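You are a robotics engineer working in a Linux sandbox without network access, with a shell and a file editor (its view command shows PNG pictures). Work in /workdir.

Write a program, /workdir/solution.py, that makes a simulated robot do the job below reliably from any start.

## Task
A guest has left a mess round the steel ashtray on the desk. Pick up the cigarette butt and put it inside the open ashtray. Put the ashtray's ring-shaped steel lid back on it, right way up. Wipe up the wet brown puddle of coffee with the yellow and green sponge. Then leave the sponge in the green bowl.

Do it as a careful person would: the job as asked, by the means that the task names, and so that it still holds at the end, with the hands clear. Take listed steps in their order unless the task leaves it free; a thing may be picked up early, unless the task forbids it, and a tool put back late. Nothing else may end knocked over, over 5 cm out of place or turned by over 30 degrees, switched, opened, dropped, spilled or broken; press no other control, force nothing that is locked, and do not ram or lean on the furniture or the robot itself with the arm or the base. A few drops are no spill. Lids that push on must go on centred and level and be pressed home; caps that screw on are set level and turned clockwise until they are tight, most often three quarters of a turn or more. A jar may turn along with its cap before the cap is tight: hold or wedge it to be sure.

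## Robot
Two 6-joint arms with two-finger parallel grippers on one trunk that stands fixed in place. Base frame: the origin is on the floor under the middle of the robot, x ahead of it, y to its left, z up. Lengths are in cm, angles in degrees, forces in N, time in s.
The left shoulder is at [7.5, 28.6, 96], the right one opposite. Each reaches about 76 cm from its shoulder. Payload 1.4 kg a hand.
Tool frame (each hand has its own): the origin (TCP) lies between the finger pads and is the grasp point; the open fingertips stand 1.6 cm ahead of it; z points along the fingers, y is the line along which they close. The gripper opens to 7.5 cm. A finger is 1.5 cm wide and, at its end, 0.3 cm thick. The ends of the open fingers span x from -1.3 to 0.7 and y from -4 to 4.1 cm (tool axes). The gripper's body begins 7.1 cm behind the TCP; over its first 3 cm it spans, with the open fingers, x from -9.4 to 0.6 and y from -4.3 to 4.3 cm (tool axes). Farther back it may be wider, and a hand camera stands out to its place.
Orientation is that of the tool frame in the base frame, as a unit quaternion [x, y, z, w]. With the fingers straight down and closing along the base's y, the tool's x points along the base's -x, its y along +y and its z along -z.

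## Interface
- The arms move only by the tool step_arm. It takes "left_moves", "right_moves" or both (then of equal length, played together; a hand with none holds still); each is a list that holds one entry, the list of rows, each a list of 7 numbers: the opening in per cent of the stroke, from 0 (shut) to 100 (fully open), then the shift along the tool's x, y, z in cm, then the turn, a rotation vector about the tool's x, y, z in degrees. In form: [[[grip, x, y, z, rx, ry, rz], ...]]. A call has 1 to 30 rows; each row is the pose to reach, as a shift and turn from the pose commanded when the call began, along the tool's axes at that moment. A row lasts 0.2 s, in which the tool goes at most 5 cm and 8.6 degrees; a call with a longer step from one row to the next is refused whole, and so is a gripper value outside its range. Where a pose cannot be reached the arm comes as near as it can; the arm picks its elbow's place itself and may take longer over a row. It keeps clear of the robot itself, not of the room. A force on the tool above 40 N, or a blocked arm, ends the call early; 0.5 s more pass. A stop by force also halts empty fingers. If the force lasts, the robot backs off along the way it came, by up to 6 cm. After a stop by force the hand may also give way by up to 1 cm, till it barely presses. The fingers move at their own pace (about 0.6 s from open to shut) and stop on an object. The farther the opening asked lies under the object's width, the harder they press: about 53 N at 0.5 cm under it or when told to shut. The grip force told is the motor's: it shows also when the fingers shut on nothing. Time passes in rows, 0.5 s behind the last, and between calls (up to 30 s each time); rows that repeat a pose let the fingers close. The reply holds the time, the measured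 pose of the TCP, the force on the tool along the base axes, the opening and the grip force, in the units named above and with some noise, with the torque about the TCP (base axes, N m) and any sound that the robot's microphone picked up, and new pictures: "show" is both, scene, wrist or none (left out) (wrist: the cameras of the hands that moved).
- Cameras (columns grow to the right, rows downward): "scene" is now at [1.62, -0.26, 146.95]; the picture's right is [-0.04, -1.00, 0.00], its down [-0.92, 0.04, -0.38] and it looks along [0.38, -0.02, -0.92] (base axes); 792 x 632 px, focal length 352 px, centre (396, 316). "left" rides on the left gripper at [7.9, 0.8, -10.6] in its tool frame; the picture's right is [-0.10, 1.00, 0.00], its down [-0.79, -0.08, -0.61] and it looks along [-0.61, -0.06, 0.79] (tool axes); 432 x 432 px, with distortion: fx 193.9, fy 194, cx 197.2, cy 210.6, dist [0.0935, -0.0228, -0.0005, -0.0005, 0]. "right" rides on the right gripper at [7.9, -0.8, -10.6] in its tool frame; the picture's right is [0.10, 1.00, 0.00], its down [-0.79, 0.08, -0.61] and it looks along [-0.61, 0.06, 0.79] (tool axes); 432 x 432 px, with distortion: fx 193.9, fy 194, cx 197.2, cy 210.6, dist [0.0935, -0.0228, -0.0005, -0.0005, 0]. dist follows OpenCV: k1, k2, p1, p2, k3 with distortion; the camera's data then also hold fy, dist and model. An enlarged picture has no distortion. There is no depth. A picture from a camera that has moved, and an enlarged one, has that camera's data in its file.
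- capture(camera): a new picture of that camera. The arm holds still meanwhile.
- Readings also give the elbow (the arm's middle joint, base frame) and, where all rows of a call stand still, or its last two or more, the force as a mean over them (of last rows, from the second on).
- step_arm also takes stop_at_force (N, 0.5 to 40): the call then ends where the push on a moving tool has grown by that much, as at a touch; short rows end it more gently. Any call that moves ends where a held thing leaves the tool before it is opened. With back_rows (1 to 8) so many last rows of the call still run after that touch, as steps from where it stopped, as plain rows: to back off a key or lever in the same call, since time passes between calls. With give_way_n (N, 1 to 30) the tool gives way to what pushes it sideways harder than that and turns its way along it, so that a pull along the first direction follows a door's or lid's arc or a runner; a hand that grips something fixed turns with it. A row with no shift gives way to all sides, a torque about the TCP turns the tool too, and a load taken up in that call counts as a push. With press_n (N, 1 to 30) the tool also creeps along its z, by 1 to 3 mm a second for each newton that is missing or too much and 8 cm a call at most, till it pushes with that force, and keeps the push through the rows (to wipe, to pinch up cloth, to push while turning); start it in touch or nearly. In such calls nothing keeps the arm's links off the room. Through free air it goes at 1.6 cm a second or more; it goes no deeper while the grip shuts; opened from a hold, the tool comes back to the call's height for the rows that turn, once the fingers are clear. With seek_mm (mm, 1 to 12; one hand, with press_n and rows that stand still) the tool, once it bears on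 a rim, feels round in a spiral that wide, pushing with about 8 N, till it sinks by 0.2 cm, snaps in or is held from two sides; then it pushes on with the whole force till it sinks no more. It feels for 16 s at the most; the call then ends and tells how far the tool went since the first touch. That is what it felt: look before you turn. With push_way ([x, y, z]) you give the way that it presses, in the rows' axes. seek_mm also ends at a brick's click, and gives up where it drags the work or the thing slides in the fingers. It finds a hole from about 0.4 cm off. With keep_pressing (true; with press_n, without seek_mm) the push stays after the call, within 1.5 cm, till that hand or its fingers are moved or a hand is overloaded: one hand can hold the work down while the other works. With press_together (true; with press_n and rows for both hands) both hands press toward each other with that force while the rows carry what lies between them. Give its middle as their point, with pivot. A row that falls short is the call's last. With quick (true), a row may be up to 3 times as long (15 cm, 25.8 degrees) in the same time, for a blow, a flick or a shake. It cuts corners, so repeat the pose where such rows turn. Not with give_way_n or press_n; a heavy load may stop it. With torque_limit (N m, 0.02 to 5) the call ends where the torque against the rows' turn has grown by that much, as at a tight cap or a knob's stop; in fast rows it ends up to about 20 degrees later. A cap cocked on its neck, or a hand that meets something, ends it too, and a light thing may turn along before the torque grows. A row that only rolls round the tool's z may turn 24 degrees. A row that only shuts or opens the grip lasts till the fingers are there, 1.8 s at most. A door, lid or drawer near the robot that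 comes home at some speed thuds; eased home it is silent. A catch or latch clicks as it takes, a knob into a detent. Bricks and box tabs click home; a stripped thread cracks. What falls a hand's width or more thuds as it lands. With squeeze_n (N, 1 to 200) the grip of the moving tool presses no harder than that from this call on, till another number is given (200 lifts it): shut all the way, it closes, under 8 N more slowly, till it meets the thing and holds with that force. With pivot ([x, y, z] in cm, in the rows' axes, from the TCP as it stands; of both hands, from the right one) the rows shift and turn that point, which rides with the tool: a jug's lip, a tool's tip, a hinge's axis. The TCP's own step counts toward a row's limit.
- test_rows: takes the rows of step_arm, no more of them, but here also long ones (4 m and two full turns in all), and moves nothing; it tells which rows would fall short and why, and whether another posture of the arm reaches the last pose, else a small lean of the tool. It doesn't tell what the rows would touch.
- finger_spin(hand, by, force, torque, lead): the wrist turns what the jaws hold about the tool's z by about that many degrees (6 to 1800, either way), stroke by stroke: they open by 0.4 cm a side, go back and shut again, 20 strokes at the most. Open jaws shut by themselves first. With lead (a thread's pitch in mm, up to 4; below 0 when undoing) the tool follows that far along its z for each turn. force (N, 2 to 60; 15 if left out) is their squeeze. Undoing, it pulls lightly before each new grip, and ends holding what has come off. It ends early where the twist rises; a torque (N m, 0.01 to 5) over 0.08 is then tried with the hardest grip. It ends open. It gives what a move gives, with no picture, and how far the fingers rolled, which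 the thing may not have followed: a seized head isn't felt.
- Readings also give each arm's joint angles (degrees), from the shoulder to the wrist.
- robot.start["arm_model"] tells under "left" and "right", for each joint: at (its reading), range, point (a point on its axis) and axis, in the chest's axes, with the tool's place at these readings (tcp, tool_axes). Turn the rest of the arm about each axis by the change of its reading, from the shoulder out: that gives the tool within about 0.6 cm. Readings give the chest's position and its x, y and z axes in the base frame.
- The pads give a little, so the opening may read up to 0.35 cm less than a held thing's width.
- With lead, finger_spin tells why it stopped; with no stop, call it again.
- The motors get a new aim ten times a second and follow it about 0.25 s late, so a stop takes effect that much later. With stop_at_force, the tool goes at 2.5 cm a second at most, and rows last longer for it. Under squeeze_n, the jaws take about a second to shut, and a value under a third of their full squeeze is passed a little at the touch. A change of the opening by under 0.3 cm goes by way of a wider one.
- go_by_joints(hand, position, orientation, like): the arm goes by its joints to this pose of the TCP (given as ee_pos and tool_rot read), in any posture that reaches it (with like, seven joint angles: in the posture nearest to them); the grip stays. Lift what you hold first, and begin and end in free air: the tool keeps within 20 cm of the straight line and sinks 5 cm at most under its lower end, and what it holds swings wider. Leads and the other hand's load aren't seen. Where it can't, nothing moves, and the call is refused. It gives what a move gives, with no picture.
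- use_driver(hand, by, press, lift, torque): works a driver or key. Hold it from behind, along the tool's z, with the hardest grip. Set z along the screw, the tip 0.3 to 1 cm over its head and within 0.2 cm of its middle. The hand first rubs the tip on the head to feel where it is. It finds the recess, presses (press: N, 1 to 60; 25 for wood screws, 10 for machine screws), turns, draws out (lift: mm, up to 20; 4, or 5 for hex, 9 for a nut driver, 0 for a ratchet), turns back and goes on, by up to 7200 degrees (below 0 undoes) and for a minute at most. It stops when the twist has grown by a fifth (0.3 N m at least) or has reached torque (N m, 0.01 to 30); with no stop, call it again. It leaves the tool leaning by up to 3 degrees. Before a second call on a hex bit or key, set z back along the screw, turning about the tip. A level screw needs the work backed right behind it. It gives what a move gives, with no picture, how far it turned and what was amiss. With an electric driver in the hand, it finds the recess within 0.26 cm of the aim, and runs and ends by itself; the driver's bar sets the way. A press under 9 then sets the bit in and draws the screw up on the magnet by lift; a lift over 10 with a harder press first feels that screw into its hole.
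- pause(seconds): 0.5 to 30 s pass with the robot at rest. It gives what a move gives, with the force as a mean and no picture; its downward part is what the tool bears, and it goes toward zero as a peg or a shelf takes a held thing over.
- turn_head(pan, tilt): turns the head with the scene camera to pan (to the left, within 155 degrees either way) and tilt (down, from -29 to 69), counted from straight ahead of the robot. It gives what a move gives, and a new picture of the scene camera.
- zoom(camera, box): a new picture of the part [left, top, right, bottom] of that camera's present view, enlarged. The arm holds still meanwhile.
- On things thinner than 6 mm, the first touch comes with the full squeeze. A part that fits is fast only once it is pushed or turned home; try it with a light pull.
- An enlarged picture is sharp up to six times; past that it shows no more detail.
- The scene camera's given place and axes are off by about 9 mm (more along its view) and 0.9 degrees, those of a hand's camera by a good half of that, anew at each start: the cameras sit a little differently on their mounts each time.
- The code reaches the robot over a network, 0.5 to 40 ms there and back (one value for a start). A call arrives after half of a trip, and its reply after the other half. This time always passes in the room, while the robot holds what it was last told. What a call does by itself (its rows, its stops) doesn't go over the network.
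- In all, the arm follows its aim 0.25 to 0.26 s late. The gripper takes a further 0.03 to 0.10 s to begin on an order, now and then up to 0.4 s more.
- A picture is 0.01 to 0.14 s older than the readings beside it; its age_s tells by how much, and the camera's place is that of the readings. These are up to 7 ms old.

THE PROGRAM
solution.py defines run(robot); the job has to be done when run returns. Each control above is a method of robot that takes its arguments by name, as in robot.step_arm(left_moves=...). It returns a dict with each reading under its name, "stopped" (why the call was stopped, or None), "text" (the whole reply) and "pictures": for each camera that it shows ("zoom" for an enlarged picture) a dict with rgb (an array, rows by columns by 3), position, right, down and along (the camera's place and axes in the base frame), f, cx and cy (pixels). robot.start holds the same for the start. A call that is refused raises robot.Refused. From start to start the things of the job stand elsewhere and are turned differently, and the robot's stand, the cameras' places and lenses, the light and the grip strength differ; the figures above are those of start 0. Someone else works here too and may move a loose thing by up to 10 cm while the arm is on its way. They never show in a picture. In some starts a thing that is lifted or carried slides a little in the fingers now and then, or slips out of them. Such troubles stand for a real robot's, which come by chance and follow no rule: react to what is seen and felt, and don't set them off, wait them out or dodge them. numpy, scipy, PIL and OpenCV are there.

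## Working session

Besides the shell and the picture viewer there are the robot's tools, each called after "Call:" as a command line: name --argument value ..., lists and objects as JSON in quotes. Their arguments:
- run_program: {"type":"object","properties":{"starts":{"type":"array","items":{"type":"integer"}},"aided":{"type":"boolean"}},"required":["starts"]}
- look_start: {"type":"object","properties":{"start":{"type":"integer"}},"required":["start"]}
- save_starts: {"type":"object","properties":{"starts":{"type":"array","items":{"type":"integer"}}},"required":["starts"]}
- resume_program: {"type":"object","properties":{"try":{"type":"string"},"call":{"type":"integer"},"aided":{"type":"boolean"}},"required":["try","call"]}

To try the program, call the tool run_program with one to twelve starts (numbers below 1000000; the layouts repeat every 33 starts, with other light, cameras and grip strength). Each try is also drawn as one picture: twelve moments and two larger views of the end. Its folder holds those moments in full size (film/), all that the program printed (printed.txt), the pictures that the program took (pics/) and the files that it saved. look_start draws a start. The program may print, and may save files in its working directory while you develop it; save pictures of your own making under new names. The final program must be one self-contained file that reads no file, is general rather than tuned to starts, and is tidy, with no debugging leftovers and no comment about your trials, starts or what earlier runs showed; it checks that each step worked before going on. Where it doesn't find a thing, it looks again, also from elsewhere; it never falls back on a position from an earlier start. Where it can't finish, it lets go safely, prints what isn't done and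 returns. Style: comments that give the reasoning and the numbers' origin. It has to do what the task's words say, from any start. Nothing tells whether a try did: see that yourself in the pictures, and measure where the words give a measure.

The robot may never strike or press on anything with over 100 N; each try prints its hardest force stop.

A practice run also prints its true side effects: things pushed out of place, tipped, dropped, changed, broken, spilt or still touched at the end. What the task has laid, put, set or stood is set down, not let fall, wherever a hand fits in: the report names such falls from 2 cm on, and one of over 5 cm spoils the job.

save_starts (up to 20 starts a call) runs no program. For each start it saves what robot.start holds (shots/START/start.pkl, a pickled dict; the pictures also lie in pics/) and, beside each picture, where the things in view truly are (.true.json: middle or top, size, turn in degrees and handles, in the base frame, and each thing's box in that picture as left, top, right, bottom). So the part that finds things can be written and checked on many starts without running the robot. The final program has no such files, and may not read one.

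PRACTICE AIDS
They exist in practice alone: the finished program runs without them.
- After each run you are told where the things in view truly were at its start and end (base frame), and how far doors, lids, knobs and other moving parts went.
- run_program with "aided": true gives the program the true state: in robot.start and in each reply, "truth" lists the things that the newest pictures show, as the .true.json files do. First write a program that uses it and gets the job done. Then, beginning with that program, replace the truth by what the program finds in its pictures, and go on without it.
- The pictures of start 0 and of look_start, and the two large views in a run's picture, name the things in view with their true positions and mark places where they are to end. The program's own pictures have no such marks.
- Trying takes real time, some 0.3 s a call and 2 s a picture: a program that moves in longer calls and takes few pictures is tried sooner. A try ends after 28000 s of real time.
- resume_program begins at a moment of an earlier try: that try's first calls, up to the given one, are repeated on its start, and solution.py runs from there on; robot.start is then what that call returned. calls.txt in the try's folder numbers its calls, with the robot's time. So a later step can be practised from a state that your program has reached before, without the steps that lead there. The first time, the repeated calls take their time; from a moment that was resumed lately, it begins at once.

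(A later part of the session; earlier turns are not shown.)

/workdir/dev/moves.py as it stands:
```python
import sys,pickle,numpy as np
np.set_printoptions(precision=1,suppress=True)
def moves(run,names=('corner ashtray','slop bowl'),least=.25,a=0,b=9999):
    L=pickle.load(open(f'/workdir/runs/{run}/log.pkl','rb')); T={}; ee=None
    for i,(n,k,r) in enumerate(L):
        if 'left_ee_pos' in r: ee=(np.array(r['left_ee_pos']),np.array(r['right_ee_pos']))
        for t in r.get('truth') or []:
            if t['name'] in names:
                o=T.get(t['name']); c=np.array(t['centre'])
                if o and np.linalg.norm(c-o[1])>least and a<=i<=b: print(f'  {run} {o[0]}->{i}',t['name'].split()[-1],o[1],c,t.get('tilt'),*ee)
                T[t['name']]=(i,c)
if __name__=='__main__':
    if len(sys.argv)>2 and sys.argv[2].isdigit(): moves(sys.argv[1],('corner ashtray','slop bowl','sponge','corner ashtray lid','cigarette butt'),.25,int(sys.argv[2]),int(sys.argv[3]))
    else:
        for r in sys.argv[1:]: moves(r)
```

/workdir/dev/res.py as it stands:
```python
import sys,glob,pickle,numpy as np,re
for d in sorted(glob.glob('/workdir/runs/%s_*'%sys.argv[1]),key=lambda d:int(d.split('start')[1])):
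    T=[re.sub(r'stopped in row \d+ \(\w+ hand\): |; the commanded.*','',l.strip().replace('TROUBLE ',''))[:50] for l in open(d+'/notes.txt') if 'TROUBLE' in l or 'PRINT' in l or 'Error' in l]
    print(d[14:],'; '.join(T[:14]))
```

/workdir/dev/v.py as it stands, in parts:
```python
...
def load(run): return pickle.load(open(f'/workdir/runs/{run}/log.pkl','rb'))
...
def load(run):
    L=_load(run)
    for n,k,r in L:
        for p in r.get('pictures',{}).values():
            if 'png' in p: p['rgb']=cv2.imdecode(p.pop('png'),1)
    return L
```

```bash
cd /workdir/dev; python3 res.py 028; for s in 70; do grep 'lanes\|film\|cpu' ../runs/028_start$s/notes.txt | cut -c1-150; python3 moves.py 028_start$s | cut -c1-100; done; cat > films.py <<'EOF'
import sys,pickle,cv2,numpy as np
ims=[]
for run in sys.argv[1:]:
    L=pickle.load(open('/workdir/runs/%s/log.pkl'%run,'rb'))
    for l in open('/workdir/runs/%s/notes.txt'%run):
        if ' film ' in l: ims.append(cv2.resize(cv2.imdecode(L[int(l.split()[0])][2]['pictures']['zoom']['png'],1)[:,:,::-1],(396,316)))
while len(ims)%3: ims.append(ims[0]*0)
cv2.imwrite('a.png',(255*(np.vstack([np.hstack(ims[i:i+3]) for i in range(0,len(ims),3)])/255)**.8).astype('uint8'))
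EOF
python3 films.py 028_start70
```

```text
028_start70 247 PRINT False
30 lanes 2 338 [50.84 11.63 75.  ] -22.27 [41.59  9.42 46.14 20.53 45.29  7.91 49.46 18.09]
47 lanes 2 338 [50.84 11.63 75.  ] -22.27 [41.59  9.42 46.14 20.53 45.29  7.91 49.46 18.09]
68 film [-0.75  0.59 89.6  98.12] [-3.35 -2.19  1.76 32.13]
68 lanes 1.5 105 [53.57 11.75 75.  ] 39.01 [46.08  8.36 43.25 11.85 50.57 13.93 48.69 16.26]
92 film [-0.75  0.78 81.35 84.44] [-3.26 -2.2   1.74 28.58]
92 lanes 1 135 [53.16 12.05 75.  ] 39.16 [46.71  7.56 42.29 12.99 51.26 13.85 48.11 17.73]
117 film [-0.69  0.77 82.71 86.96] [-3.07 -2.23  1.78 29.66]
117 lanes 0.5 110 [53.55 12.21 75.  ] 39.49 [51.9  13.1  48.72 16.96 51.97 13.8  49.1  17.27]
141 film [-0.78  0.59 47.95 58.46] [-3.21 -2.28  1.72  4.97]
141 lanes 0 73 [53.42 11.84 75.  ] 39.05 [47.69  8.37 43.91 13.03 52.42 12.85 48.96 17.13]
166 film [-0.86  0.58 27.52 57.14] [-3.14 -2.29  1.73  4.84]
166 lanes 0 52 [53.78 11.83 75.  ] 24.18 [47.69  9.17 45.23 14.64 53.26 13.86 51.62 17.51]
191 film [-0.81  0.59  5.38 34.48] [-3.39 -2.22  1.78  5.12]
191 lanes -0.5 34 [54.24 12.34 75.  ] 24.89 [48.22 10.08 46.11 14.62 53.9  13.27 52.01 17.36]
216 film [-0.81  0.63  7.41 40.44] [-3.18 -2.26  1.71  5.41]
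216 lanes -0.5 35 [53.68 11.22 75.  ] 23.5 [48.2   8.15 45.21 15.03 54.09 13.43 52.09 18.02]
240 film [-0.84  0.43  1.98  5.38] [-3.27 -2.24  1.5   5.12]
247 cpu 15.81
  028_start70 228->229 ashtray [56.5  7.3 76.7] [56.7  7.1 76.7] 0 [46.2  7.2 77.8] [ 22.9 -36.1  99
  028_start70 231->232 ashtray [56.7  7.1 76.7] [57.3  7.3 76.7] 0 [49.8 16.1 78.2] [ 22.9 -36.1  99
  028_start70 235->236 ashtray [57.3  7.3 76.7] [57.3  6.8 76.7] 0 [52.2 12.1 80.5] [ 22.9 -36.1  99
```

View /workdir/dev/a.png

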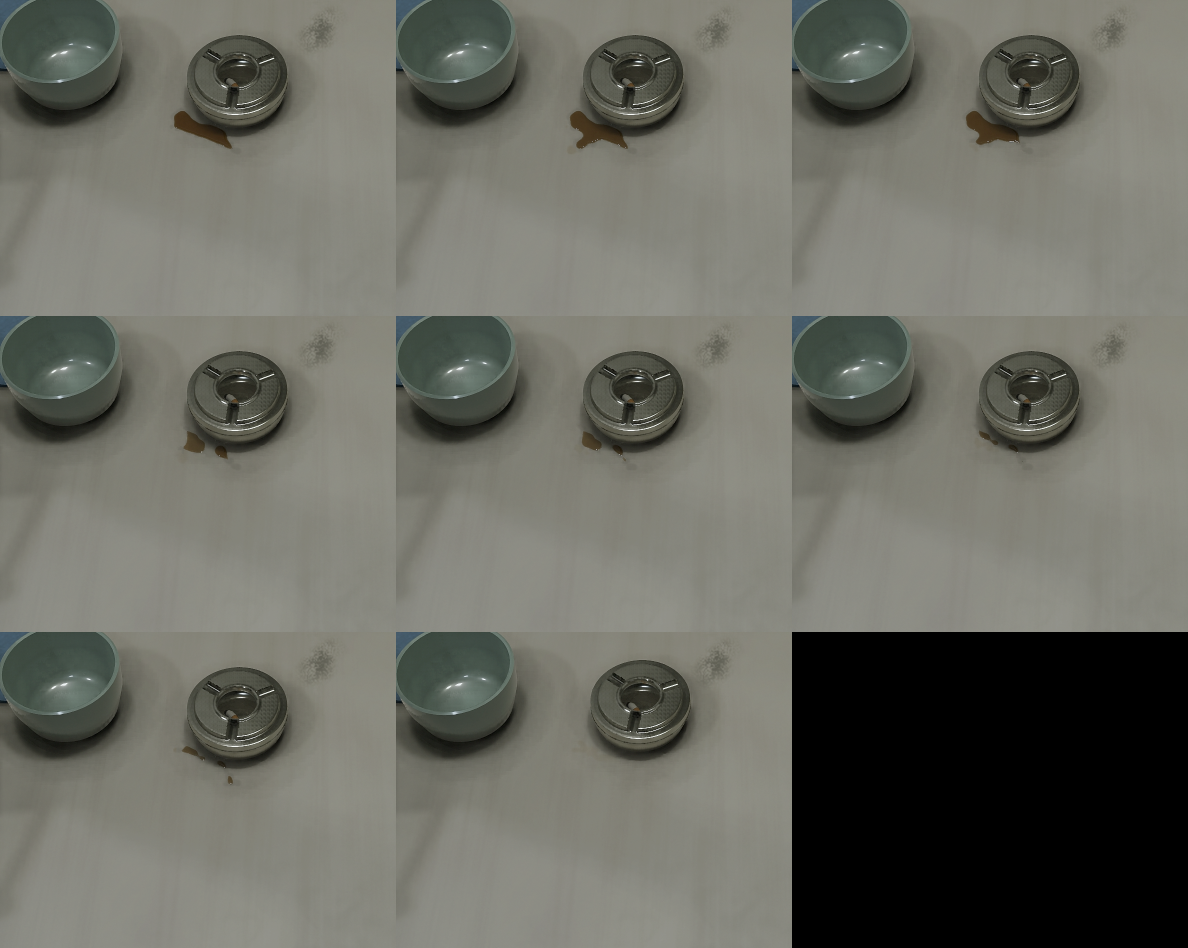

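```bash
cd /workdir/dev; ls; wc -l p1_arm.py p2_vis.py p3_hand.py p4_job.py log.py; cat build.sh; cat p1_arm.py
```

```text
a.png
b.png
b1.pkl
b10.py
b11.py
b12.py
b13.py
b14.pkl
b14.py
b15.pkl
b15.py
b16.py
b17.py
b18.py
b2.pkl
b4.py
b5.py
b6.py
b7.py
b8.py
b9.py
base.py
bench.py
bench2.py
bench3.py
build.sh
e1.py
e2.py
e3.py
e4.py
e5.py
e6.py
ed.py
films.py
fit0.py
fit1.py
g.sh
ik.py
kin0.py
lay.py
lib.py
lids.py
log.py
m0.png
m12.png
m18.png
m6.png
mk_flip.py
mk_res.py
mont.py
moves.py
offs.py
old1
old2
old3
p1_arm.py
p2_vis.py
p3_hand.py
p4_job.py
prof.py
res.py
slips.py
slips2.py
summ.py
t1.py
t2.py
t3.py
t4.py
t5.py
tips.py
tr.py
v.py
x_flip.py
x_grip.py
x_lid.py
x_res.py
x_up.py
zs.py
  233 p1_arm.py
  481 p2_vis.py
  183 p3_hand.py
  603 p4_job.py
   38 log.py
 1538 total
cd /workdir/dev; cat p1_arm.py p2_vis.py p3_hand.py p4_job.py $1 log.py > ../solution.py; python3 -m py_compile ../solution.py
from contextlib import suppress
from itertools import groupby, product

import cv2
import numpy as np
from scipy import ndimage
from scipy.optimize import least_squares
from scipy.spatial.transform import Rotation

UP = np.array([0.0, 0.0, 1.0])


class Trouble(Exception):
    """A step did not work; the hand withdraws and the desk is looked at anew."""


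class OutOfReach(Trouble):
    """The hand cannot get there, at least not with its present grasp."""


def turn(vector):
    """Rotation matrix of a rotation vector in degrees."""
    return Rotation.from_rotvec(vector, degrees=True).as_matrix()


def turn_of(matrix):
    return Rotation.from_matrix(matrix).as_rotvec(degrees=True)


def heading(yaw):
    return turn(yaw * UP)[:, 0]


def yaw_of(vector):
    return np.degrees(np.arctan2(vector[1], vector[0]))


def wrap(angle, period=360.0):
    return (angle + period / 2) % period - period / 2


def norm(vector):
    return np.linalg.norm(vector, axis=-1)


def at_height(point, z):
    return np.array([point[0], point[1], z])


def tool_axes(yaw, lean):
    """Fingers down, then leaned to point towards yaw; they close along a level line."""
    return turn(yaw * UP) @ turn([0, -lean, 0]) @ np.diag([-1.0, 1.0, -1.0])


def levelling(normal):
    """The least rotation that makes this direction point up."""
    axis = np.cross(normal, UP)
    return turn(axis / max(norm(axis), 1e-9) * np.degrees(np.arctan2(norm(axis), normal[2])))


# ---------------------------------------------------------------- the arms

STROKE = 7.5
# Link lengths, read from robot.start["arm_model"] with the joints set square.
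SHOULDER_OUT, UPPER_ARM, FOREARM, FOREARM_KINK = 2.0, 26.4, 25.224, 13.76
WRIST_LINK, HAND_LENGTH, HAND_OFFSET = 7.4, 16.63, 4.4
# Joint friction leaves each joint behind its command by at least about this (degrees).
JOINT_LAG = np.array([0.1, 0.5, 0.45, 0.35, 0.2, 0.15])
# Joint errors under these move the fingers by less than 0.5 mm and are left alone.
JOINT_SLACK = np.array([0.04, 0.06, 0.08, 0.12, 0.15, 0.4])


class Arm:
    """One arm. Poses are (TCP, axes), with the axes corrected by the sag that the camera saw."""

    def __init__(self, robot, name):
        self.robot, self.name = robot, name
        self.side = 1 if name == "left" else -1
        model = robot.start["arm_model"][name]
        self.base = at_height(model["point"][0], 0) + np.round(robot.start["chest position"], 1)
        self.reading = robot.start
        self.command = self.read_pose()
        self.opening = STROKE
        self.sag = np.eye(3)

    def read_pose(self):
        return (np.array(self.reading[self.name + "_ee_pos"]),
                Rotation.from_quat(self.reading[self.name + "_tool_rot"]).as_matrix())

    @property
    def position(self):
        return self.read_pose()[0]

    @property
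    def axes(self):
        position, axes = self.read_pose()
        return self.sag_at(position) @ axes

    @property
    def width(self):
        return self.reading[self.name + "_width"]

    @property
    def has_hold(self):
        return self.width > 0.3 and self.reading[self.name + "_finger_force"] > 1.5

    @property
    def force(self):
        return np.array(self.reading.get(self.name + "_mean force") or self.reading[self.name + "_force"])

    def azimuth(self, point):
        return yaw_of(point - self.base)

    def sag_at(self, point):
        """The sag comes from the joints, so it swings round with the arm's plane."""
        swing = turn(self.azimuth(point) * UP)
        return swing @ self.sag @ swing.T

    def joints(self, position, axes):
        """Inverse kinematics: swing, shoulder, elbow, wrist pitch, wrist yaw, roll (degrees)."""
        wrist = position - axes @ [HAND_OFFSET, 0, HAND_LENGTH] - self.base
        swing = yaw_of(wrist)
        x, _, z = (turn(-swing * UP) @ axes).T
        lean = np.arctan2(z[0], -z[2])
        out = norm(wrist[:2]) - WRIST_LINK * np.sin(lean) - SHOULDER_OUT
        up = wrist[2] + WRIST_LINK * np.cos(lean)
        cosine = (out ** 2 + up ** 2 - UPPER_ARM ** 2 - FOREARM ** 2) / (2 * UPPER_ARM * FOREARM)
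        bend = np.arccos(np.clip(cosine, -1, 0.93))    # a straighter arm misreads its forces, so it falls short instead
        shoulder = np.arctan2(out, up) - np.arctan2(FOREARM * np.sin(bend), UPPER_ARM + FOREARM * np.cos(bend))
        unrolled = np.array([-np.cos(lean), 0, -np.sin(lean)])
        roll = np.arctan2(np.cross(unrolled, x) @ z, unrolled @ x)
        shoulder, bend, lean, sideways, roll = np.degrees([shoulder, bend, lean, np.arcsin(z[1]), roll])
        elbow = bend + FOREARM_KINK
        return np.array([swing, shoulder, elbow, 180 - shoulder - elbow - lean, sideways, roll])

    def pose_of(self, joints):
        """Forward kinematics, the inverse of joints()."""
        swing, shoulder, elbow, pitch, sideways, roll = joints
        plane = turn(swing * UP)
        link = tool_axes(swing, 180 - shoulder - elbow - pitch)
        axes = link @ turn([-sideways, 0, 0]) @ turn(roll * UP)
        reach = (UPPER_ARM * turn([0, shoulder, 0]) @ UP
                 + FOREARM * turn([0, shoulder + elbow - FOREARM_KINK, 0]) @ UP + [SHOULDER_OUT, 0, 0])
        return self.base + plane @ reach + WRIST_LINK * link[:, 2] + axes @ [HAND_OFFSET, 0, HAND_LENGTH], axes

    def joints_for(self, position, axes):
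        return self.joints(position, self.sag_at(position).T @ axes)

    def strain(self, position, axes):
        """0 for an easy pose, about 1 for an awkward one, infinite beyond the joints' ranges.

        With the elbow under 55 degrees the hand sways by up to 3 cm, so that counts long before its stop.
        """
        _, _, elbow, pitch, sideways, roll = self.joints_for(position, axes)
        if not 39 < elbow < 160 or abs(pitch) > 84 or abs(sideways) > 60 or abs(roll) > 112:
            return np.inf
        return (max(0, 66 - elbow) / 11) ** 2 + (max(0, abs(roll) - 90) / 15) ** 2 + (max(0, abs(pitch) - 72) / 8) ** 2

    def play(self, path, rest=2, **options):
        """Sends joint commands as rows, and keeps track of the pose that the rows count from."""
        poses, before = [], self.joints(*self.command)
        for joints in path:
            (p, a), (q, b) = self.pose_of(before), self.pose_of(joints)
            count = int(max(norm(q - p) / 4.2, norm(turn_of(a.T @ b)) / 7.5)) + 1    # a row's limits
            poses += [self.pose_of(before + (joints - before) * (i + 1) / count) for i in range(count)]
            before = joints
        poses += (poses[-1:] or [self.command]) * rest
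        grip = np.clip(100 * self.opening / STROKE, 0, 100)
        while poses:
            origin, frame = self.command
            part, poses = poses[:30], poses[30:]
            rows = [np.r_[grip, frame.T @ (p - origin), turn_of(frame.T @ a)].tolist() for p, a in part]
            self.reading = self.robot.step_arm(**{self.name + "_moves": [rows]}, **options)
            self.command, why = part[-1], self.reading["stopped"] or ""
            if why or "out of reach" in self.reading["text"]:
                note('STOP', self.reading['text'].splitlines()[-1][:90], self.width, self.reading[self.name + "_finger_force"], self.force)
                self.command = self.read_pose()
                if not ("left the tool" in why and self.opening > 0 and self.has_hold):
                    raise Trouble(why or f"the {self.name} arm fell short")
                # A soft thing that gives way is taken for lost; the rest of the path is still good.
                poses = part[np.argmin([norm(p - self.position) for p, _ in part]) + 1:] + poses

    def grip(self, opening, squeeze=None):
        self.opening = opening
        self.play([], rest=3 if squeeze is None else 8, **({} if squeeze is None else {"squeeze_n": squeeze}))

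    def line(self, start, here, position, axes, pace):
        """Joint commands along a straight line, eased at its ends, each joint led by its lag."""
        there = self.joints_for(position, axes)
        frames = [self.pose_of(here + (there - here) * s)[1] for s in np.linspace(0, 1, 9)]
        angle = 8 * max(norm(turn_of(a.T @ b)) for a, b in zip(frames, frames[1:]))
        count = int(1.3 * max(norm(position - start) / pace, angle / 6.5)) + 1
        even = np.arange(1, count + 1) / count
        path, before = [], here
        for s in even - 0.3 * np.sin(2 * np.pi * even) / (2 * np.pi):
            joints = self.joints(start + (position - start) * s, self.pose_of(here + (there - here) * s)[1])
            path.append(joints + np.clip(count * (joints - before), -JOINT_LAG, JOINT_LAG))
            before = joints
        return path

    def move(self, position, axes=None, pace=3.0):
        """Goes straight there, at most pace cm a row."""
        axes = self.axes if axes is None else axes
        self.play(self.line(self.position, self.joints(*self.read_pose()), position, axes, pace))

    def settle(self, position, axes, within=0.15):
        """Small corrections: each joint that is off gets the lead that it needs to break loose."""
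        goal = self.joints_for(position, axes)
        for _ in range(8):
            if norm((position - self.position) * [1, 1, 0.5]) < within and norm(turn_of(axes @ self.axes.T)) < 1.2:
                break
            here, command = self.joints(*self.read_pose()), self.joints(*self.command)
            way = np.sign(goal - here)
            led = goal + way * np.maximum(way * (command - here), 0.7 * JOINT_LAG)
            self.play([np.where(abs(goal - here) > JOINT_SLACK, led, command)])

    def lower(self, position, axes, force=4.2, step=0.3):
        """Sinks in small steps over this place, down to its height at most; True if it met something.

        Sinking freely, friction reads as up to 3.5 N upward, and a joint may stick for a step or
        two. So a touch is a greater force together with a stall.
        """
        aim = self.position[2]
        heights = [aim]
        lead = np.clip(self.joints_for(position, axes) - self.joints_for(position + 3 * UP, axes), -JOINT_LAG, JOINT_LAG)
        while heights[-1] > position[2] and aim > position[2] - 3:
            aim -= step
            self.play([self.joints_for(at_height(position, aim), axes) + lead])
            heights.append(self.position[2])
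            note('   lower', aim, self.position - at_height(position, 0), self.force)
            if self.force[2] > force + 4 or (self.force[2] > force and heights[-3:][0] - heights[-1] < 0.75 * step and len(heights) > 2):
                return True
        return heights[-1] > position[2]
```

```bash
cd /workdir/dev; cat p2_vis.py
```

```text
# ---------------------------------------------------------------- the things' shapes
# Measured in enlarged pictures: (radius, height above the foot) in cm.

class Round:
    """A turned thing. An edge is (profile, outer, reach): where the profile's outer or inner
    contour shows, up to so many degrees round from the side that faces the camera."""

    def __init__(self, radius, height, edges):
        self.radius, self.height, self.edges = radius, height, edges
        self.body = np.array([radius * heading(a) + z * UP for a in range(0, 360, 15) for z in (0, height)])

    def outline(self, eye):
        """Points and tangents of the edges seen from the eye, in the thing's own frame."""
        points, tangents = [], []
        for profile, outer, reach in self.edges:
            angles = np.arange(-177.5, 180, 5)
            angles = np.radians(angles[abs(angles) <= reach])
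            profile = np.array(profile)
            slope = (profile[:, 0] - norm(eye[:2]) * np.cos(angles)[:, None]) / np.maximum(eye[2] - profile[:, 1], 0.1)
            r, z = profile[np.argmax(slope if outer else -slope, axis=1)].T
            angles += np.arctan2(eye[1], eye[0])
            points.append(np.c_[r * np.cos(angles), r * np.sin(angles), z])
            tangents.append(np.c_[-np.sin(angles), np.cos(angles), 0 * z])
        return np.vstack(points), np.vstack(tangents)


class Block:
    """The sponge: a block with rounded corners, long along x. Its outline is that of the green layer."""

    def __init__(self, length, width, height, corner, layer):
        self.length, self.width, self.height, self.layer = length, width, height, layer
        core = np.array([length / 2 - corner, width / 2 - corner, 0])
        self.radius = norm(core) + corner
        rim = [(core * np.sign(heading(a)), heading(a)) for a in range(15, 360, 30)]
        for s in np.linspace(-1, 1, 16):
            rim += [(core * [s, side, 0], np.array([0, side, 0])) for side in (-1, 1)]
            rim += [(core * [side, s, 0], np.array([side, 0, 0])) for side in (-1, 1)]
        self.normals = np.array([n for _, n in rim])
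        self.rim = np.array([p for p, _ in rim]) + corner * self.normals
        self.body = np.vstack([self.rim[::2], self.rim[::2] + height * UP])

    def outline(self, eye):
        facing = ((eye - self.rim) * self.normals).sum(axis=1) > 0
        return self.rim + np.outer(self.height - self.layer * facing, UP), np.cross(UP, self.normals)


LID = Round(5.05, 1.5, [([(5.05, 0.02), (4.96, 0.9), (4.0, 1.42)], True, 180),
                        ([(4.09, 1.39)], True, 130),
                        ([(4.34, 1.0)], True, 80),
                        ([(2.13, 1.53), (2.09, 1.18), (1.96, 0.84)], False, 180)])
UPTURNED = Round(5.05, 1.5, [([(5.03, 1.48)], True, 180),    # the lid, after it has fallen on its top
                             ([(4.96, 0.6), (4.0, 0.08)], True, 60),
                             ([(2.13, -0.03), (2.09, 0.32), (1.96, 0.66)], False, 180)])
ASHTRAY = Round(4.65, 3.4, [([(4.54, 3.4)], True, 180),
                            ([(3.2, 0.05), (3.82, 0.46), (4.4, 0.91), (4.6, 1.21), (4.68, 1.97)], True, 85)])
BOWL = Round(5.75, 7.0, [([(5.74, 6.98)], True, 180),
                         ([(5.36, 6.96)], True, 180),
                         ([(3.2, 0.05), (4.2, 0.62), (4.76, 1.22), (5.48, 3.67), (5.74, 6.82)], True, 85)])
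SPONGE = Block(9.4, 6.3, 3.3, 0.8, 0.6)
BUTT = Round(1.6, 0.7, [])
PUDDLE = Round(6.0, 0.0, [])


class Thing:
    """A shape at a place: the middle of its foot, and its axes."""

    def __init__(self, shape, foot, axes=np.eye(3), score=0.0):
        self.shape, self.foot, self.axes, self.score = shape, np.array(foot, float), axes, score

    @property
    def tilt(self):
        return np.degrees(np.arccos(min(1, self.axes[2, 2])))

    @property
    def yaw(self):
        return yaw_of(self.axes[:, 0])

    @property
    def body(self):
        return self.foot + self.shape.body @ self.axes.T

    @property
    def crown(self):
        """The middle of its top, which pictures fix better than its foot."""
        return self.foot + self.shape.height * self.axes[:, 2]

    @property
    def top(self):
        return self.body[:, 2].max()

    def moved(self, shift, axes=np.eye(3)):
        """The thing turned about the origin, then shifted: takes it out of a frame at that pose."""
        return Thing(self.shape, shift + axes @ self.foot, axes @ self.axes, self.score)

    def relative_to(self, position, axes):
        return self.moved(-axes.T @ position, axes.T)


def apart(thing, other):
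    return norm((thing.foot - other.foot)[:2])


# ---------------------------------------------------------------- pictures

class View:
    """An enlarged (so undistorted) picture with its camera."""

    def __init__(self, picture, origin, axes, white):
        self.rgb, self.origin, self.axes, self.white = picture["rgb"], origin, axes, white
        self.matrix = np.array([[picture["f"], 0, picture["cx"]], [0, picture["f"], picture["cy"]], [0, 0, 1]]) @ axes.T
        self.hidden = np.zeros(self.rgb.shape[:2], np.uint8)

    def pixels(self, points):
        image = (points - self.origin) @ self.matrix.T
        return image[..., :2] / np.maximum(image[..., 2:], 0.5)

    def rays(self, pixels):
        return np.c_[pixels, np.ones(len(pixels))] @ np.linalg.inv(self.matrix).T

    def on_plane(self, pixels, z):
        rays = self.rays(pixels)
        return self.origin + rays * (z - self.origin[2]) / np.minimum(rays[:, 2:], -1e-3)

    def sample(self, image, points):
        """The image's values where these points show; 0 outside the picture."""
        return ndimage.map_coordinates(image, self.pixels(points).T[::-1], order=0)

    def hide(self, points):
        """Leaves out what lies behind this convex body."""
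        cv2.fillConvexPoly(self.hidden, cv2.convexHull(self.pixels(points).round().astype(np.int32)), 1)

    def colours(self):
        """Log red, and log red/green and green/blue against the desk's: free of light and cast."""
        red, green, blue = np.log(cv2.GaussianBlur(self.rgb.astype(np.float32), (0, 0), 0.8) + 4).transpose(2, 0, 1)
        return red, red - green - self.white[0], green - blue - self.white[1]

    def balance(self, points):
        """Takes the desk's colour from these points, most of which must show bare desk."""
        seen = self.sample(1 - self.hidden, points) > 0
        self.white += [np.median(self.sample(c, points[seen])) for c in self.colours()[1:]]

    def edges(self, shape):
        """Thin, sharp edges as vectors at twice their angle, so that either contrast counts alike.

        Steel mirrors the room and the arm casts shadows, but such slopes are broad: they are taken off.
        """
        if shape is SPONGE:
            image, faint = cv2.GaussianBlur(np.clip(self.colours()[1], -0.45, -0.05), (0, 0), 1.0), 0.015
        else:
            image, faint = cv2.GaussianBlur(np.log(self.rgb.mean(axis=2) + 15), (0, 0), 1.0), 0.008
        gx, gy = (cv2.Sobel(image.astype(np.float32), cv2.CV_32F, i, 1 - i) / 8 for i in (1, 0))
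        slope = np.hypot(gx, gy) + 1e-9
        nx, ny = gx / slope, gy / slope
        v, u = np.indices(slope.shape, dtype=np.float32)

        def beside(d):
            return sum(cv2.remap(g, u + d * nx, v + d * ny, cv2.INTER_LINEAR) * n for g, n in ((gx, nx), (gy, ny)))

        sharp = np.maximum(slope - np.maximum(beside(3) + beside(-3), 0) / 2, 0)
        sharp *= (slope >= beside(1)) & (slope >= beside(-1)) & (cv2.dilate(self.hidden, np.ones((7, 7))) == 0)
        weight = sharp ** 2 / (sharp ** 2 + faint ** 2)
        return np.dstack([weight * (nx * nx - ny * ny), weight * 2 * nx * ny])


def smoothed(edges, blur):
    """Blurred so that a full edge still counts 1 on its crest, and a bundle of reflections no more."""
    field = cv2.GaussianBlur(edges, (0, 0), blur) * np.float32(2.5 * blur)
    return field / np.maximum(norm(field), 1)[..., None]


def doubled(normals):
    x, y = np.moveaxis(normals / norm(normals)[..., None], -1, 0)
    return np.stack([x * x - y * y, 2 * x * y], axis=-1)


def outline_normals(view, points, tangents):
    along = view.pixels(points + 0.05 * tangents) - view.pixels(points)
    return along[..., ::-1] * [1, -1] / np.maximum(norm(along), 1e-9)[..., None]


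def fit(view, guess, across, depth, tilt, seed):
    """The pose near the guess at which the thing's outline lies best on the picture's edges.

    across and depth (cm, to the line of sight) and tilt (degrees) tell how unsure the guess is.
    Many random poses are improved side by side on ever less blurred edges. The score is the
    share of the visible outline that lies on an edge.
    """
    edges, random = view.edges(guess.shape), np.random.default_rng(seed)
    sight = levelling((view.origin - guess.foot) / norm(view.origin - guess.foot))
    spread = np.array([across, across, depth, tilt, tilt, max(tilt, 3) if guess.shape is SPONGE else 0.01])

    def posed(x):
        return Thing(guess.shape, guess.foot + x[:3] @ sight, guess.axes @ turn(x[3:]))

    def pixels(poses):
        matrices = (view.matrix @ guess.axes @ turn(poses[:, 3:])).astype(np.float32)
        shifts = ((guess.foot + poses[:, :3] @ sight - view.origin) @ view.matrix.T).astype(np.float32)
        image = (matrices.reshape(-1, 3) @ points.T.astype(np.float32)).reshape(len(poses), 3, -1) + shifts[:, :, None]
        return image[:, 0] / image[:, 2], image[:, 1] / image[:, 2]

    def scores(poses):
        match = cv2.remap(field, *pixels(poses), cv2.INTER_LINEAR).reshape(len(poses), -1) @ doubled(normals).ravel()
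        return match / visible - 0.004 * ((poses / spread) ** 2).sum(axis=1)

    poses, best = random.normal(size=(20000, 6)) * spread, np.zeros(6)
    for blur, keep in ((4, 200), (2.5, 80), (1.6, 25), (1.1, 6), (1.1, 3)):
        thing = posed(best)
        points, tangents = guess.shape.outline(thing.axes.T @ (view.origin - thing.foot))
        placed = thing.foot + points @ thing.axes.T
        normals = outline_normals(view, placed, tangents @ thing.axes.T)
        visible = max(view.sample(1 - view.hidden, placed).sum(), len(points) / 3)
        # Steps are scaled so that each moves the outline by about the blur, whichever way it goes.
        nudged = np.stack(pixels(best + 0.05 * np.r_[np.zeros((1, 6)), np.eye(6)]), axis=-1)
        effect = ((nudged[1:] - nudged[0]) * normals).sum(axis=-1) / 0.05
        scale = np.linalg.cholesky(np.linalg.inv(effect @ effect.T / len(points) / blur ** 2 + np.diag(spread ** -2.0)))
        field = smoothed(edges, blur)
        poses = poses[np.argsort(-scores(poses))[:keep]]
        for step in (0.8, 0.6, 0.5, 0.4, 0.3, 0.2, 0.15):
            trials = poses[:, None] + step * random.normal(size=(keep, 2400 // keep, 6)) @ scale.T
            trials[:, 0] = poses
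            marks = scores(trials.reshape(-1, 6)).reshape(keep, -1)
            poses = trials[np.arange(keep), marks.argmax(axis=1)]
        best = poses[marks.max(axis=1).argmax()]
    thing = posed(best)
    thing.score = marks.max()
    return thing


def likely_places(view, shape, grid):
    """The three places of the grid where an upright round thing's outline matches best."""
    field, marks = smoothed(view.edges(shape), 1.3), np.zeros(grid.shape[:2])
    for rows in np.array_split(np.arange(grid.shape[0]), 4):
        for columns in np.array_split(np.arange(grid.shape[1]), 8):
            feet = grid[np.ix_(rows, columns)].reshape(-1, 3)
            points, tangents = shape.outline(view.origin - feet.mean(axis=0))
            ways = doubled(outline_normals(view, feet.mean(axis=0) + points, tangents))
            found = cv2.remap(field, view.pixels(feet[:, None] + points).astype(np.float32), None, cv2.INTER_LINEAR)
            marks[np.ix_(rows, columns)] = (found * ways).sum(axis=2).mean(axis=1).reshape(len(rows), -1)
    peaks = np.argwhere(marks == ndimage.maximum_filter(marks, 25))
    return sorted((Thing(shape, grid[i, j], score=marks[i, j]) for i, j in peaks), key=lambda t: -t.score)[:3]


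class Patch:
    """A connected part of a mask, laid on a level plane."""

    def __init__(self, view, mask, z):
        self.mask = mask
        contour = cv2.findContours(mask.astype(np.uint8), cv2.RETR_EXTERNAL, cv2.CHAIN_APPROX_NONE)[0][0][:, 0]
        self.border = view.on_plane(contour, z)
        flat = self.border[:, :2].astype(np.float32)
        self.area = cv2.contourArea(flat)
        middle, sides, angle = cv2.minAreaRect(flat)
        self.middle, self.length, self.width = at_height(middle, z), max(sides), min(sides)
        self.yaw = angle + (90 if sides[1] > sides[0] else 0)


def patches(view, mask, z, least=12):
    count, labels, stats, _ = cv2.connectedComponentsWithStats((mask & (view.hidden == 0)).astype(np.uint8))
    return [Patch(view, labels == i, z) for i in range(1, count) if stats[i, cv2.CC_STAT_AREA] >= least]


# Colours as (log red/green, log green/blue) against the desk: the butt's filter (0.35, 0.7) and as
# bright as the desk, coffee (0.5, 0.8) and half as bright, the sponge's green (-0.6, 0.4) and yellow
# (0.1, 0.8), the bowl (-0.2, 0.05). The limits below lie about halfway between them.

def find_butts(view, desk, shade=0.25):
    """Butts lying on a plane at that height, the likeliest first: an orange filter with a white end.

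    shade is the log of how much darker than the desk a shadow may make them.
    """
    red, warm, yellow = view.colours()
    z, found = desk + BUTT.height / 2, []
    orange = patches(view, (warm > 0.2) & (yellow > 0.35) & (red > np.log(40) - shade), z)
    for puddle in [patch for patch in orange if patch.area > 6]:    # in the coffee, it stands out by being brighter
        orange += patches(view, ndimage.binary_erosion(puddle.mask) & (red > np.median(red[puddle.mask]) + 0.35), z)
    for patch in orange:
        if not (0.9 < patch.length < 3.6 and 0.25 < patch.width < 1.6):
            continue
        around = patch.middle + 2.5 * np.array([heading(a) for a in range(0, 360, 10)])
        lit = view.sample(red * (view.hidden == 0), around)
        brightness = np.percentile(red[patch.mask], 70) - np.median(lit[lit > 0]) if lit.any() else 0
        blue = red - warm - yellow
        ends = [view.sample(blue, patch.middle + np.outer(np.linspace(1.1, 1.7, 7), heading(patch.yaw + a))).max()
                for a in (0, 180)]
        yaw = patch.yaw + 180 * np.argmax(ends)
        note('   butt?', patch.middle, patch.length, patch.width, brightness, np.array(ends), np.median(warm[patch.mask]), np.median(yellow[patch.mask]))
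        if brightness > -shade:
            score = min(brightness, 0) + min(np.ptp(ends), 0.3) - 0.3 * abs(patch.length - 2)
            # The filter is 2 cm of the 3.2, so the middle lies a little towards the white end.
            found.append(Thing(BUTT, at_height(patch.middle + 0.3 * heading(yaw), desk), turn(yaw * UP), score))
    return sorted(found, key=lambda t: -t.score)


def find_sponges(view, desk):
    """Rough places of a sponge whose foot is at that height, from its green top."""
    _, warm, yellow = view.colours()
    green = ndimage.binary_opening((warm < -0.33) & (yellow > 0.18), iterations=2)
    found = sorted(patches(view, green, desk + SPONGE.height - SPONGE.layer / 2), key=lambda p: -p.area)
    return [Thing(SPONGE, at_height(p.middle, desk), turn(p.yaw * UP), p.area) for p in found if 8 < p.area < 120]


def find_puddles(view, desk):
    """Wet coffee, the largest patch first. It is dark, while a dry stain is only a little darker than the desk."""
    red, warm, yellow = view.colours()
    found = []
    for patch in patches(view, (warm > 0.13) & (yellow > 0.15), desk):
        around = ndimage.binary_dilation(patch.mask, iterations=8) & ~patch.mask
        darkness = np.median(red[around]) - np.median(red[patch.mask])
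        if 4 < patch.area < 300:
            note('   puddle?', patch.middle, patch.area, darkness, np.median(warm[patch.mask]))
        if 4 < patch.area < 300 and darkness > 0.3 and np.median(warm[patch.mask]) > 0.28:
            found.append(patch)
    return sorted(found, key=lambda patch: -patch.area)


class Camera:
    """A camera, whose given place can be corrected."""

    def __init__(self, robot, name):
        self.robot, self.name = robot, name
        self.whole = robot.start["pictures"][name]
        self.white = np.zeros(2, np.float32)
        self.shift = np.zeros(3)    # where it sees a thing, less where the head's camera does

    @staticmethod
    def given_pose(picture):
        axes = np.array([picture[key] for key in ("right", "down", "along")]).T
        return np.array(picture["position"]), Rotation.from_matrix(axes).as_matrix()

    def enlarge(self, points, origin, axes):
        """A picture of the part of the view from this pose that holds the points."""
        pixels = View(self.whole, origin, axes, self.white).pixels(points)
        size = np.array(self.whole["rgb"].shape[1::-1])
        low, high = np.clip(pixels.min(axis=0), 0, size), np.clip(pixels.max(axis=0), 0, size)
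        half = size * np.clip(((high - low) / size).max(), 1 / 6, 1) / 2
        middle = np.clip((low + high) / 2, half, size - half)
        box = np.r_[middle - half, middle + half].round().astype(int).tolist()
        return self.robot.zoom(camera=self.name, box=box)["pictures"]["zoom"]

    def measure(self, guess, across, depth, tilt, behind=()):
        """The thing near the guess, from a close-up; None if it is not there."""
        view = self.look(surroundings(guess.body, 0.5 + 2 * across))
        for thing in behind:
            view.hide(thing.body)
        if guess.shape is BUTT:
            found = find_butts(view, guess.foot[2], self.shade)
            return next((thing for thing in found if apart(thing, guess) < 1 + 3 * across), None)
        # A wide search may end on a reflection, so it is made twice.
        best = max((fit(view, guess, across, depth, tilt, seed) for seed in range(1 + (across > 1))), key=lambda t: t.score)
        if guess.shape in self.other_side:
            other = fit(view, Thing(self.other_side[guess.shape], best.foot, best.axes), 0.5, 1, 4, 0)
            note('   side', best.shape is LID, best.score, other.score)
            best = max(best, other, key=lambda t: t.score - 0.06 * (t.shape is UPTURNED))    # fewer edges fit more easily
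        show(view, best, guess, (across, depth, tilt))
        return best if best.score > self.least_score else None

    def slid_to(self, thing, z, upright=True):
        """The thing with its foot at a known height, its top staying on the same line of sight."""
        axes = levelling(thing.axes[:, 2]) @ thing.axes if upright else thing.axes
        rise, ray = thing.shape.height * axes[:, 2], thing.crown - self.origin
        crown = self.origin + ray * (z + rise[2] - self.origin[2]) / ray[2]
        return Thing(thing.shape, crown - rise, axes, thing.score)


def surroundings(points, margin):
    return (np.atleast_2d(points)[:, None] + margin * np.r_[np.eye(3), -np.eye(3)]).reshape(-1, 3)


class HeadCamera(Camera):
    least_score, shade = 0.45, 0.3
    other_side = {}    # from so far off, the lid looks much the same either way up

    def __init__(self, robot):
        super().__init__(robot, "scene")
        self.advance = 0.0    # how far along its view it truly lies from its given place

    def point(self, pan, tilt):
        self.whole = self.robot.turn_head(pan=pan, tilt=tilt)["pictures"]["scene"]

    def pose(self, picture):
        origin, axes = self.given_pose(picture)
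        return origin + self.advance * axes[:, 2], axes

    @property
    def origin(self):
        return self.pose(self.whole)[0]

    def look(self, points):
        picture = self.enlarge(points, *self.pose(self.whole))
        return View(picture, *self.pose(picture), self.white)


# In the tool's frame, with y counted outward from the pad: the point of a finger that shows as
# its tip to the hand's camera, and bodies that enclose the finger's point and its root.
FINGER_TIP = np.array([0.45, 0.18, 1.6])
FINGER_POINT = np.array([[0.55, -0.05, 1.7], [0.55, 0.45, 1.7], [-0.5, -0.05, 1.7], [0.7, 0.95, -0.6],
                         [0.7, -0.05, -7.1], [-5.5, -0.05, -7.1]])
FINGER_ROOT = np.array([[0.7, 0.95, -0.6], [0.7, 3.0, -5.0], [0.7, 3.0, -7.1], [0.7, 0, -7.1], [-5.5, 0, -7.1]])
PALM = np.array([[x, y, z] for x in (-9.4, -4.4, 0.6) for y in (-5.5, 0, 5.5) for z in (-7.1, -10)])


def finger(points, width, side):
    return (points + [0, width / 2, 0]) * [1, side, 1]


class HandCamera(Camera):
    """Sees things in its arm's own frame: where the readings would have to be to meet them."""
    least_score, shade = 0.38, 1.2
    other_side = {LID: UPTURNED, UPTURNED: LID}

    def __init__(self, robot, arm):
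        super().__init__(robot, arm.name)
        self.arm = arm
        (position, axes), (origin, sight) = arm.read_pose(), self.given_pose(self.whole)
        self.given_mount = self.mount = (axes.T @ (origin - position), axes.T @ sight)
        self.calibrated = False
        self.tips_seen = {}    # by opening and side

    @property
    def origin(self):
        return self.arm.position + self.arm.axes @ self.mount[0]

    def look(self, points):
        position, axes = self.arm.position, self.arm.axes
        picture = self.enlarge(points, self.origin, axes @ self.mount[1])
        view = View(picture, self.origin, axes @ self.mount[1], self.white)
        if self.calibrated:
            for part in [finger(p, self.arm.width, side) for p in (FINGER_POINT, FINGER_ROOT) for side in (-1, 1)] + [PALM]:
                view.hide(position + part @ axes.T)
        return view

    def sight_tips(self):
        """Notes each fingertip (tool frame) that shows clearly, with the ray to it (camera frame)."""
        position, axes = self.arm.position, self.arm.axes
        tips = np.array([finger(FINGER_TIP, self.arm.width, side) for side in (-1, 1)])
        view = self.look(surroundings(position + tips @ axes.T, 2.4))
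        grey = cv2.GaussianBlur(view.rgb.mean(axis=2), (0, 0), 0.7)
        scale = norm(np.subtract(*view.pixels(position + tips @ axes.T))) / norm(tips[0] - tips[1])
        for tip, (u, v) in zip(tips, view.pixels(position + tips @ axes.T).astype(int)):
            reach = int(1.7 * scale)
            left, top = max(u - reach, 0), max(v - reach, 0)
            window = grey[top:v + reach, left:u + reach]
            dark, light = np.percentile(window, 2), np.median(window[:reach])
            labels, _ = ndimage.label(ndimage.binary_opening(window < dark + 0.4 * (light - dark), np.ones((5, 5))))
            if light < 2 * dark or not labels[-1].any():
                continue
            rows, columns = np.nonzero(labels == np.bincount(labels[-1][labels[-1] > 0]).argmax())
            end, point = rows < rows.min() + 0.15 * scale, rows < rows.min() + 0.5 * scale
            note('   tip', rows.min(), point.sum() / scale ** 2, dark, light)
            # The last 0.5 cm of a finger cover about 0.2 square cm; more or less is something behind it.
            if rows.min() > 0 and 0.14 < point.sum() / scale ** 2 < 0.3:
                ray = view.axes.T @ view.rays([[left + columns[end].mean(), top + rows.min() - 0.5]])[0]
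                self.tips_seen[self.arm.opening, tip[1] > 0] = tip, ray
        return view

    def calibrate(self, desk):
        """Finds where the camera sits, from the fingertips at two openings against the desk."""
        for opening in (STROKE, 4.0):
            self.arm.grip(opening)
            view = self.sight_tips()
        if len(self.tips_seen) < 3:    # two fix its place, a third checks them
            return
        tips, rays = np.array(list(self.tips_seen.values())).transpose(1, 0, 2)
        self.tips_seen = {}

        def mount(x):
            return self.given_mount[0] + x[:3], self.given_mount[1] @ turn(x[3:])

        def misfit(x):
            origin, axes = mount(x)
            seen = (tips - origin) @ axes
            # A tip is seen to about 0.002 rad; the mount is off by about 0.5 cm and 0.5 degrees.
            return np.r_[(seen[:, :2] / seen[:, 2:] - rays[:, :2]).ravel() / 0.002, x / 0.5]

        result = least_squares(misfit, np.zeros(6))
        note('mount', self.name, result.x, result.fun[:-6])
        if abs(result.fun).max() < 4:
            self.mount, self.calibrated = mount(result.x), True
            view.balance(view.on_plane(np.mgrid[10:430:10, 10:170:10].reshape(2, -1).T, desk))
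```

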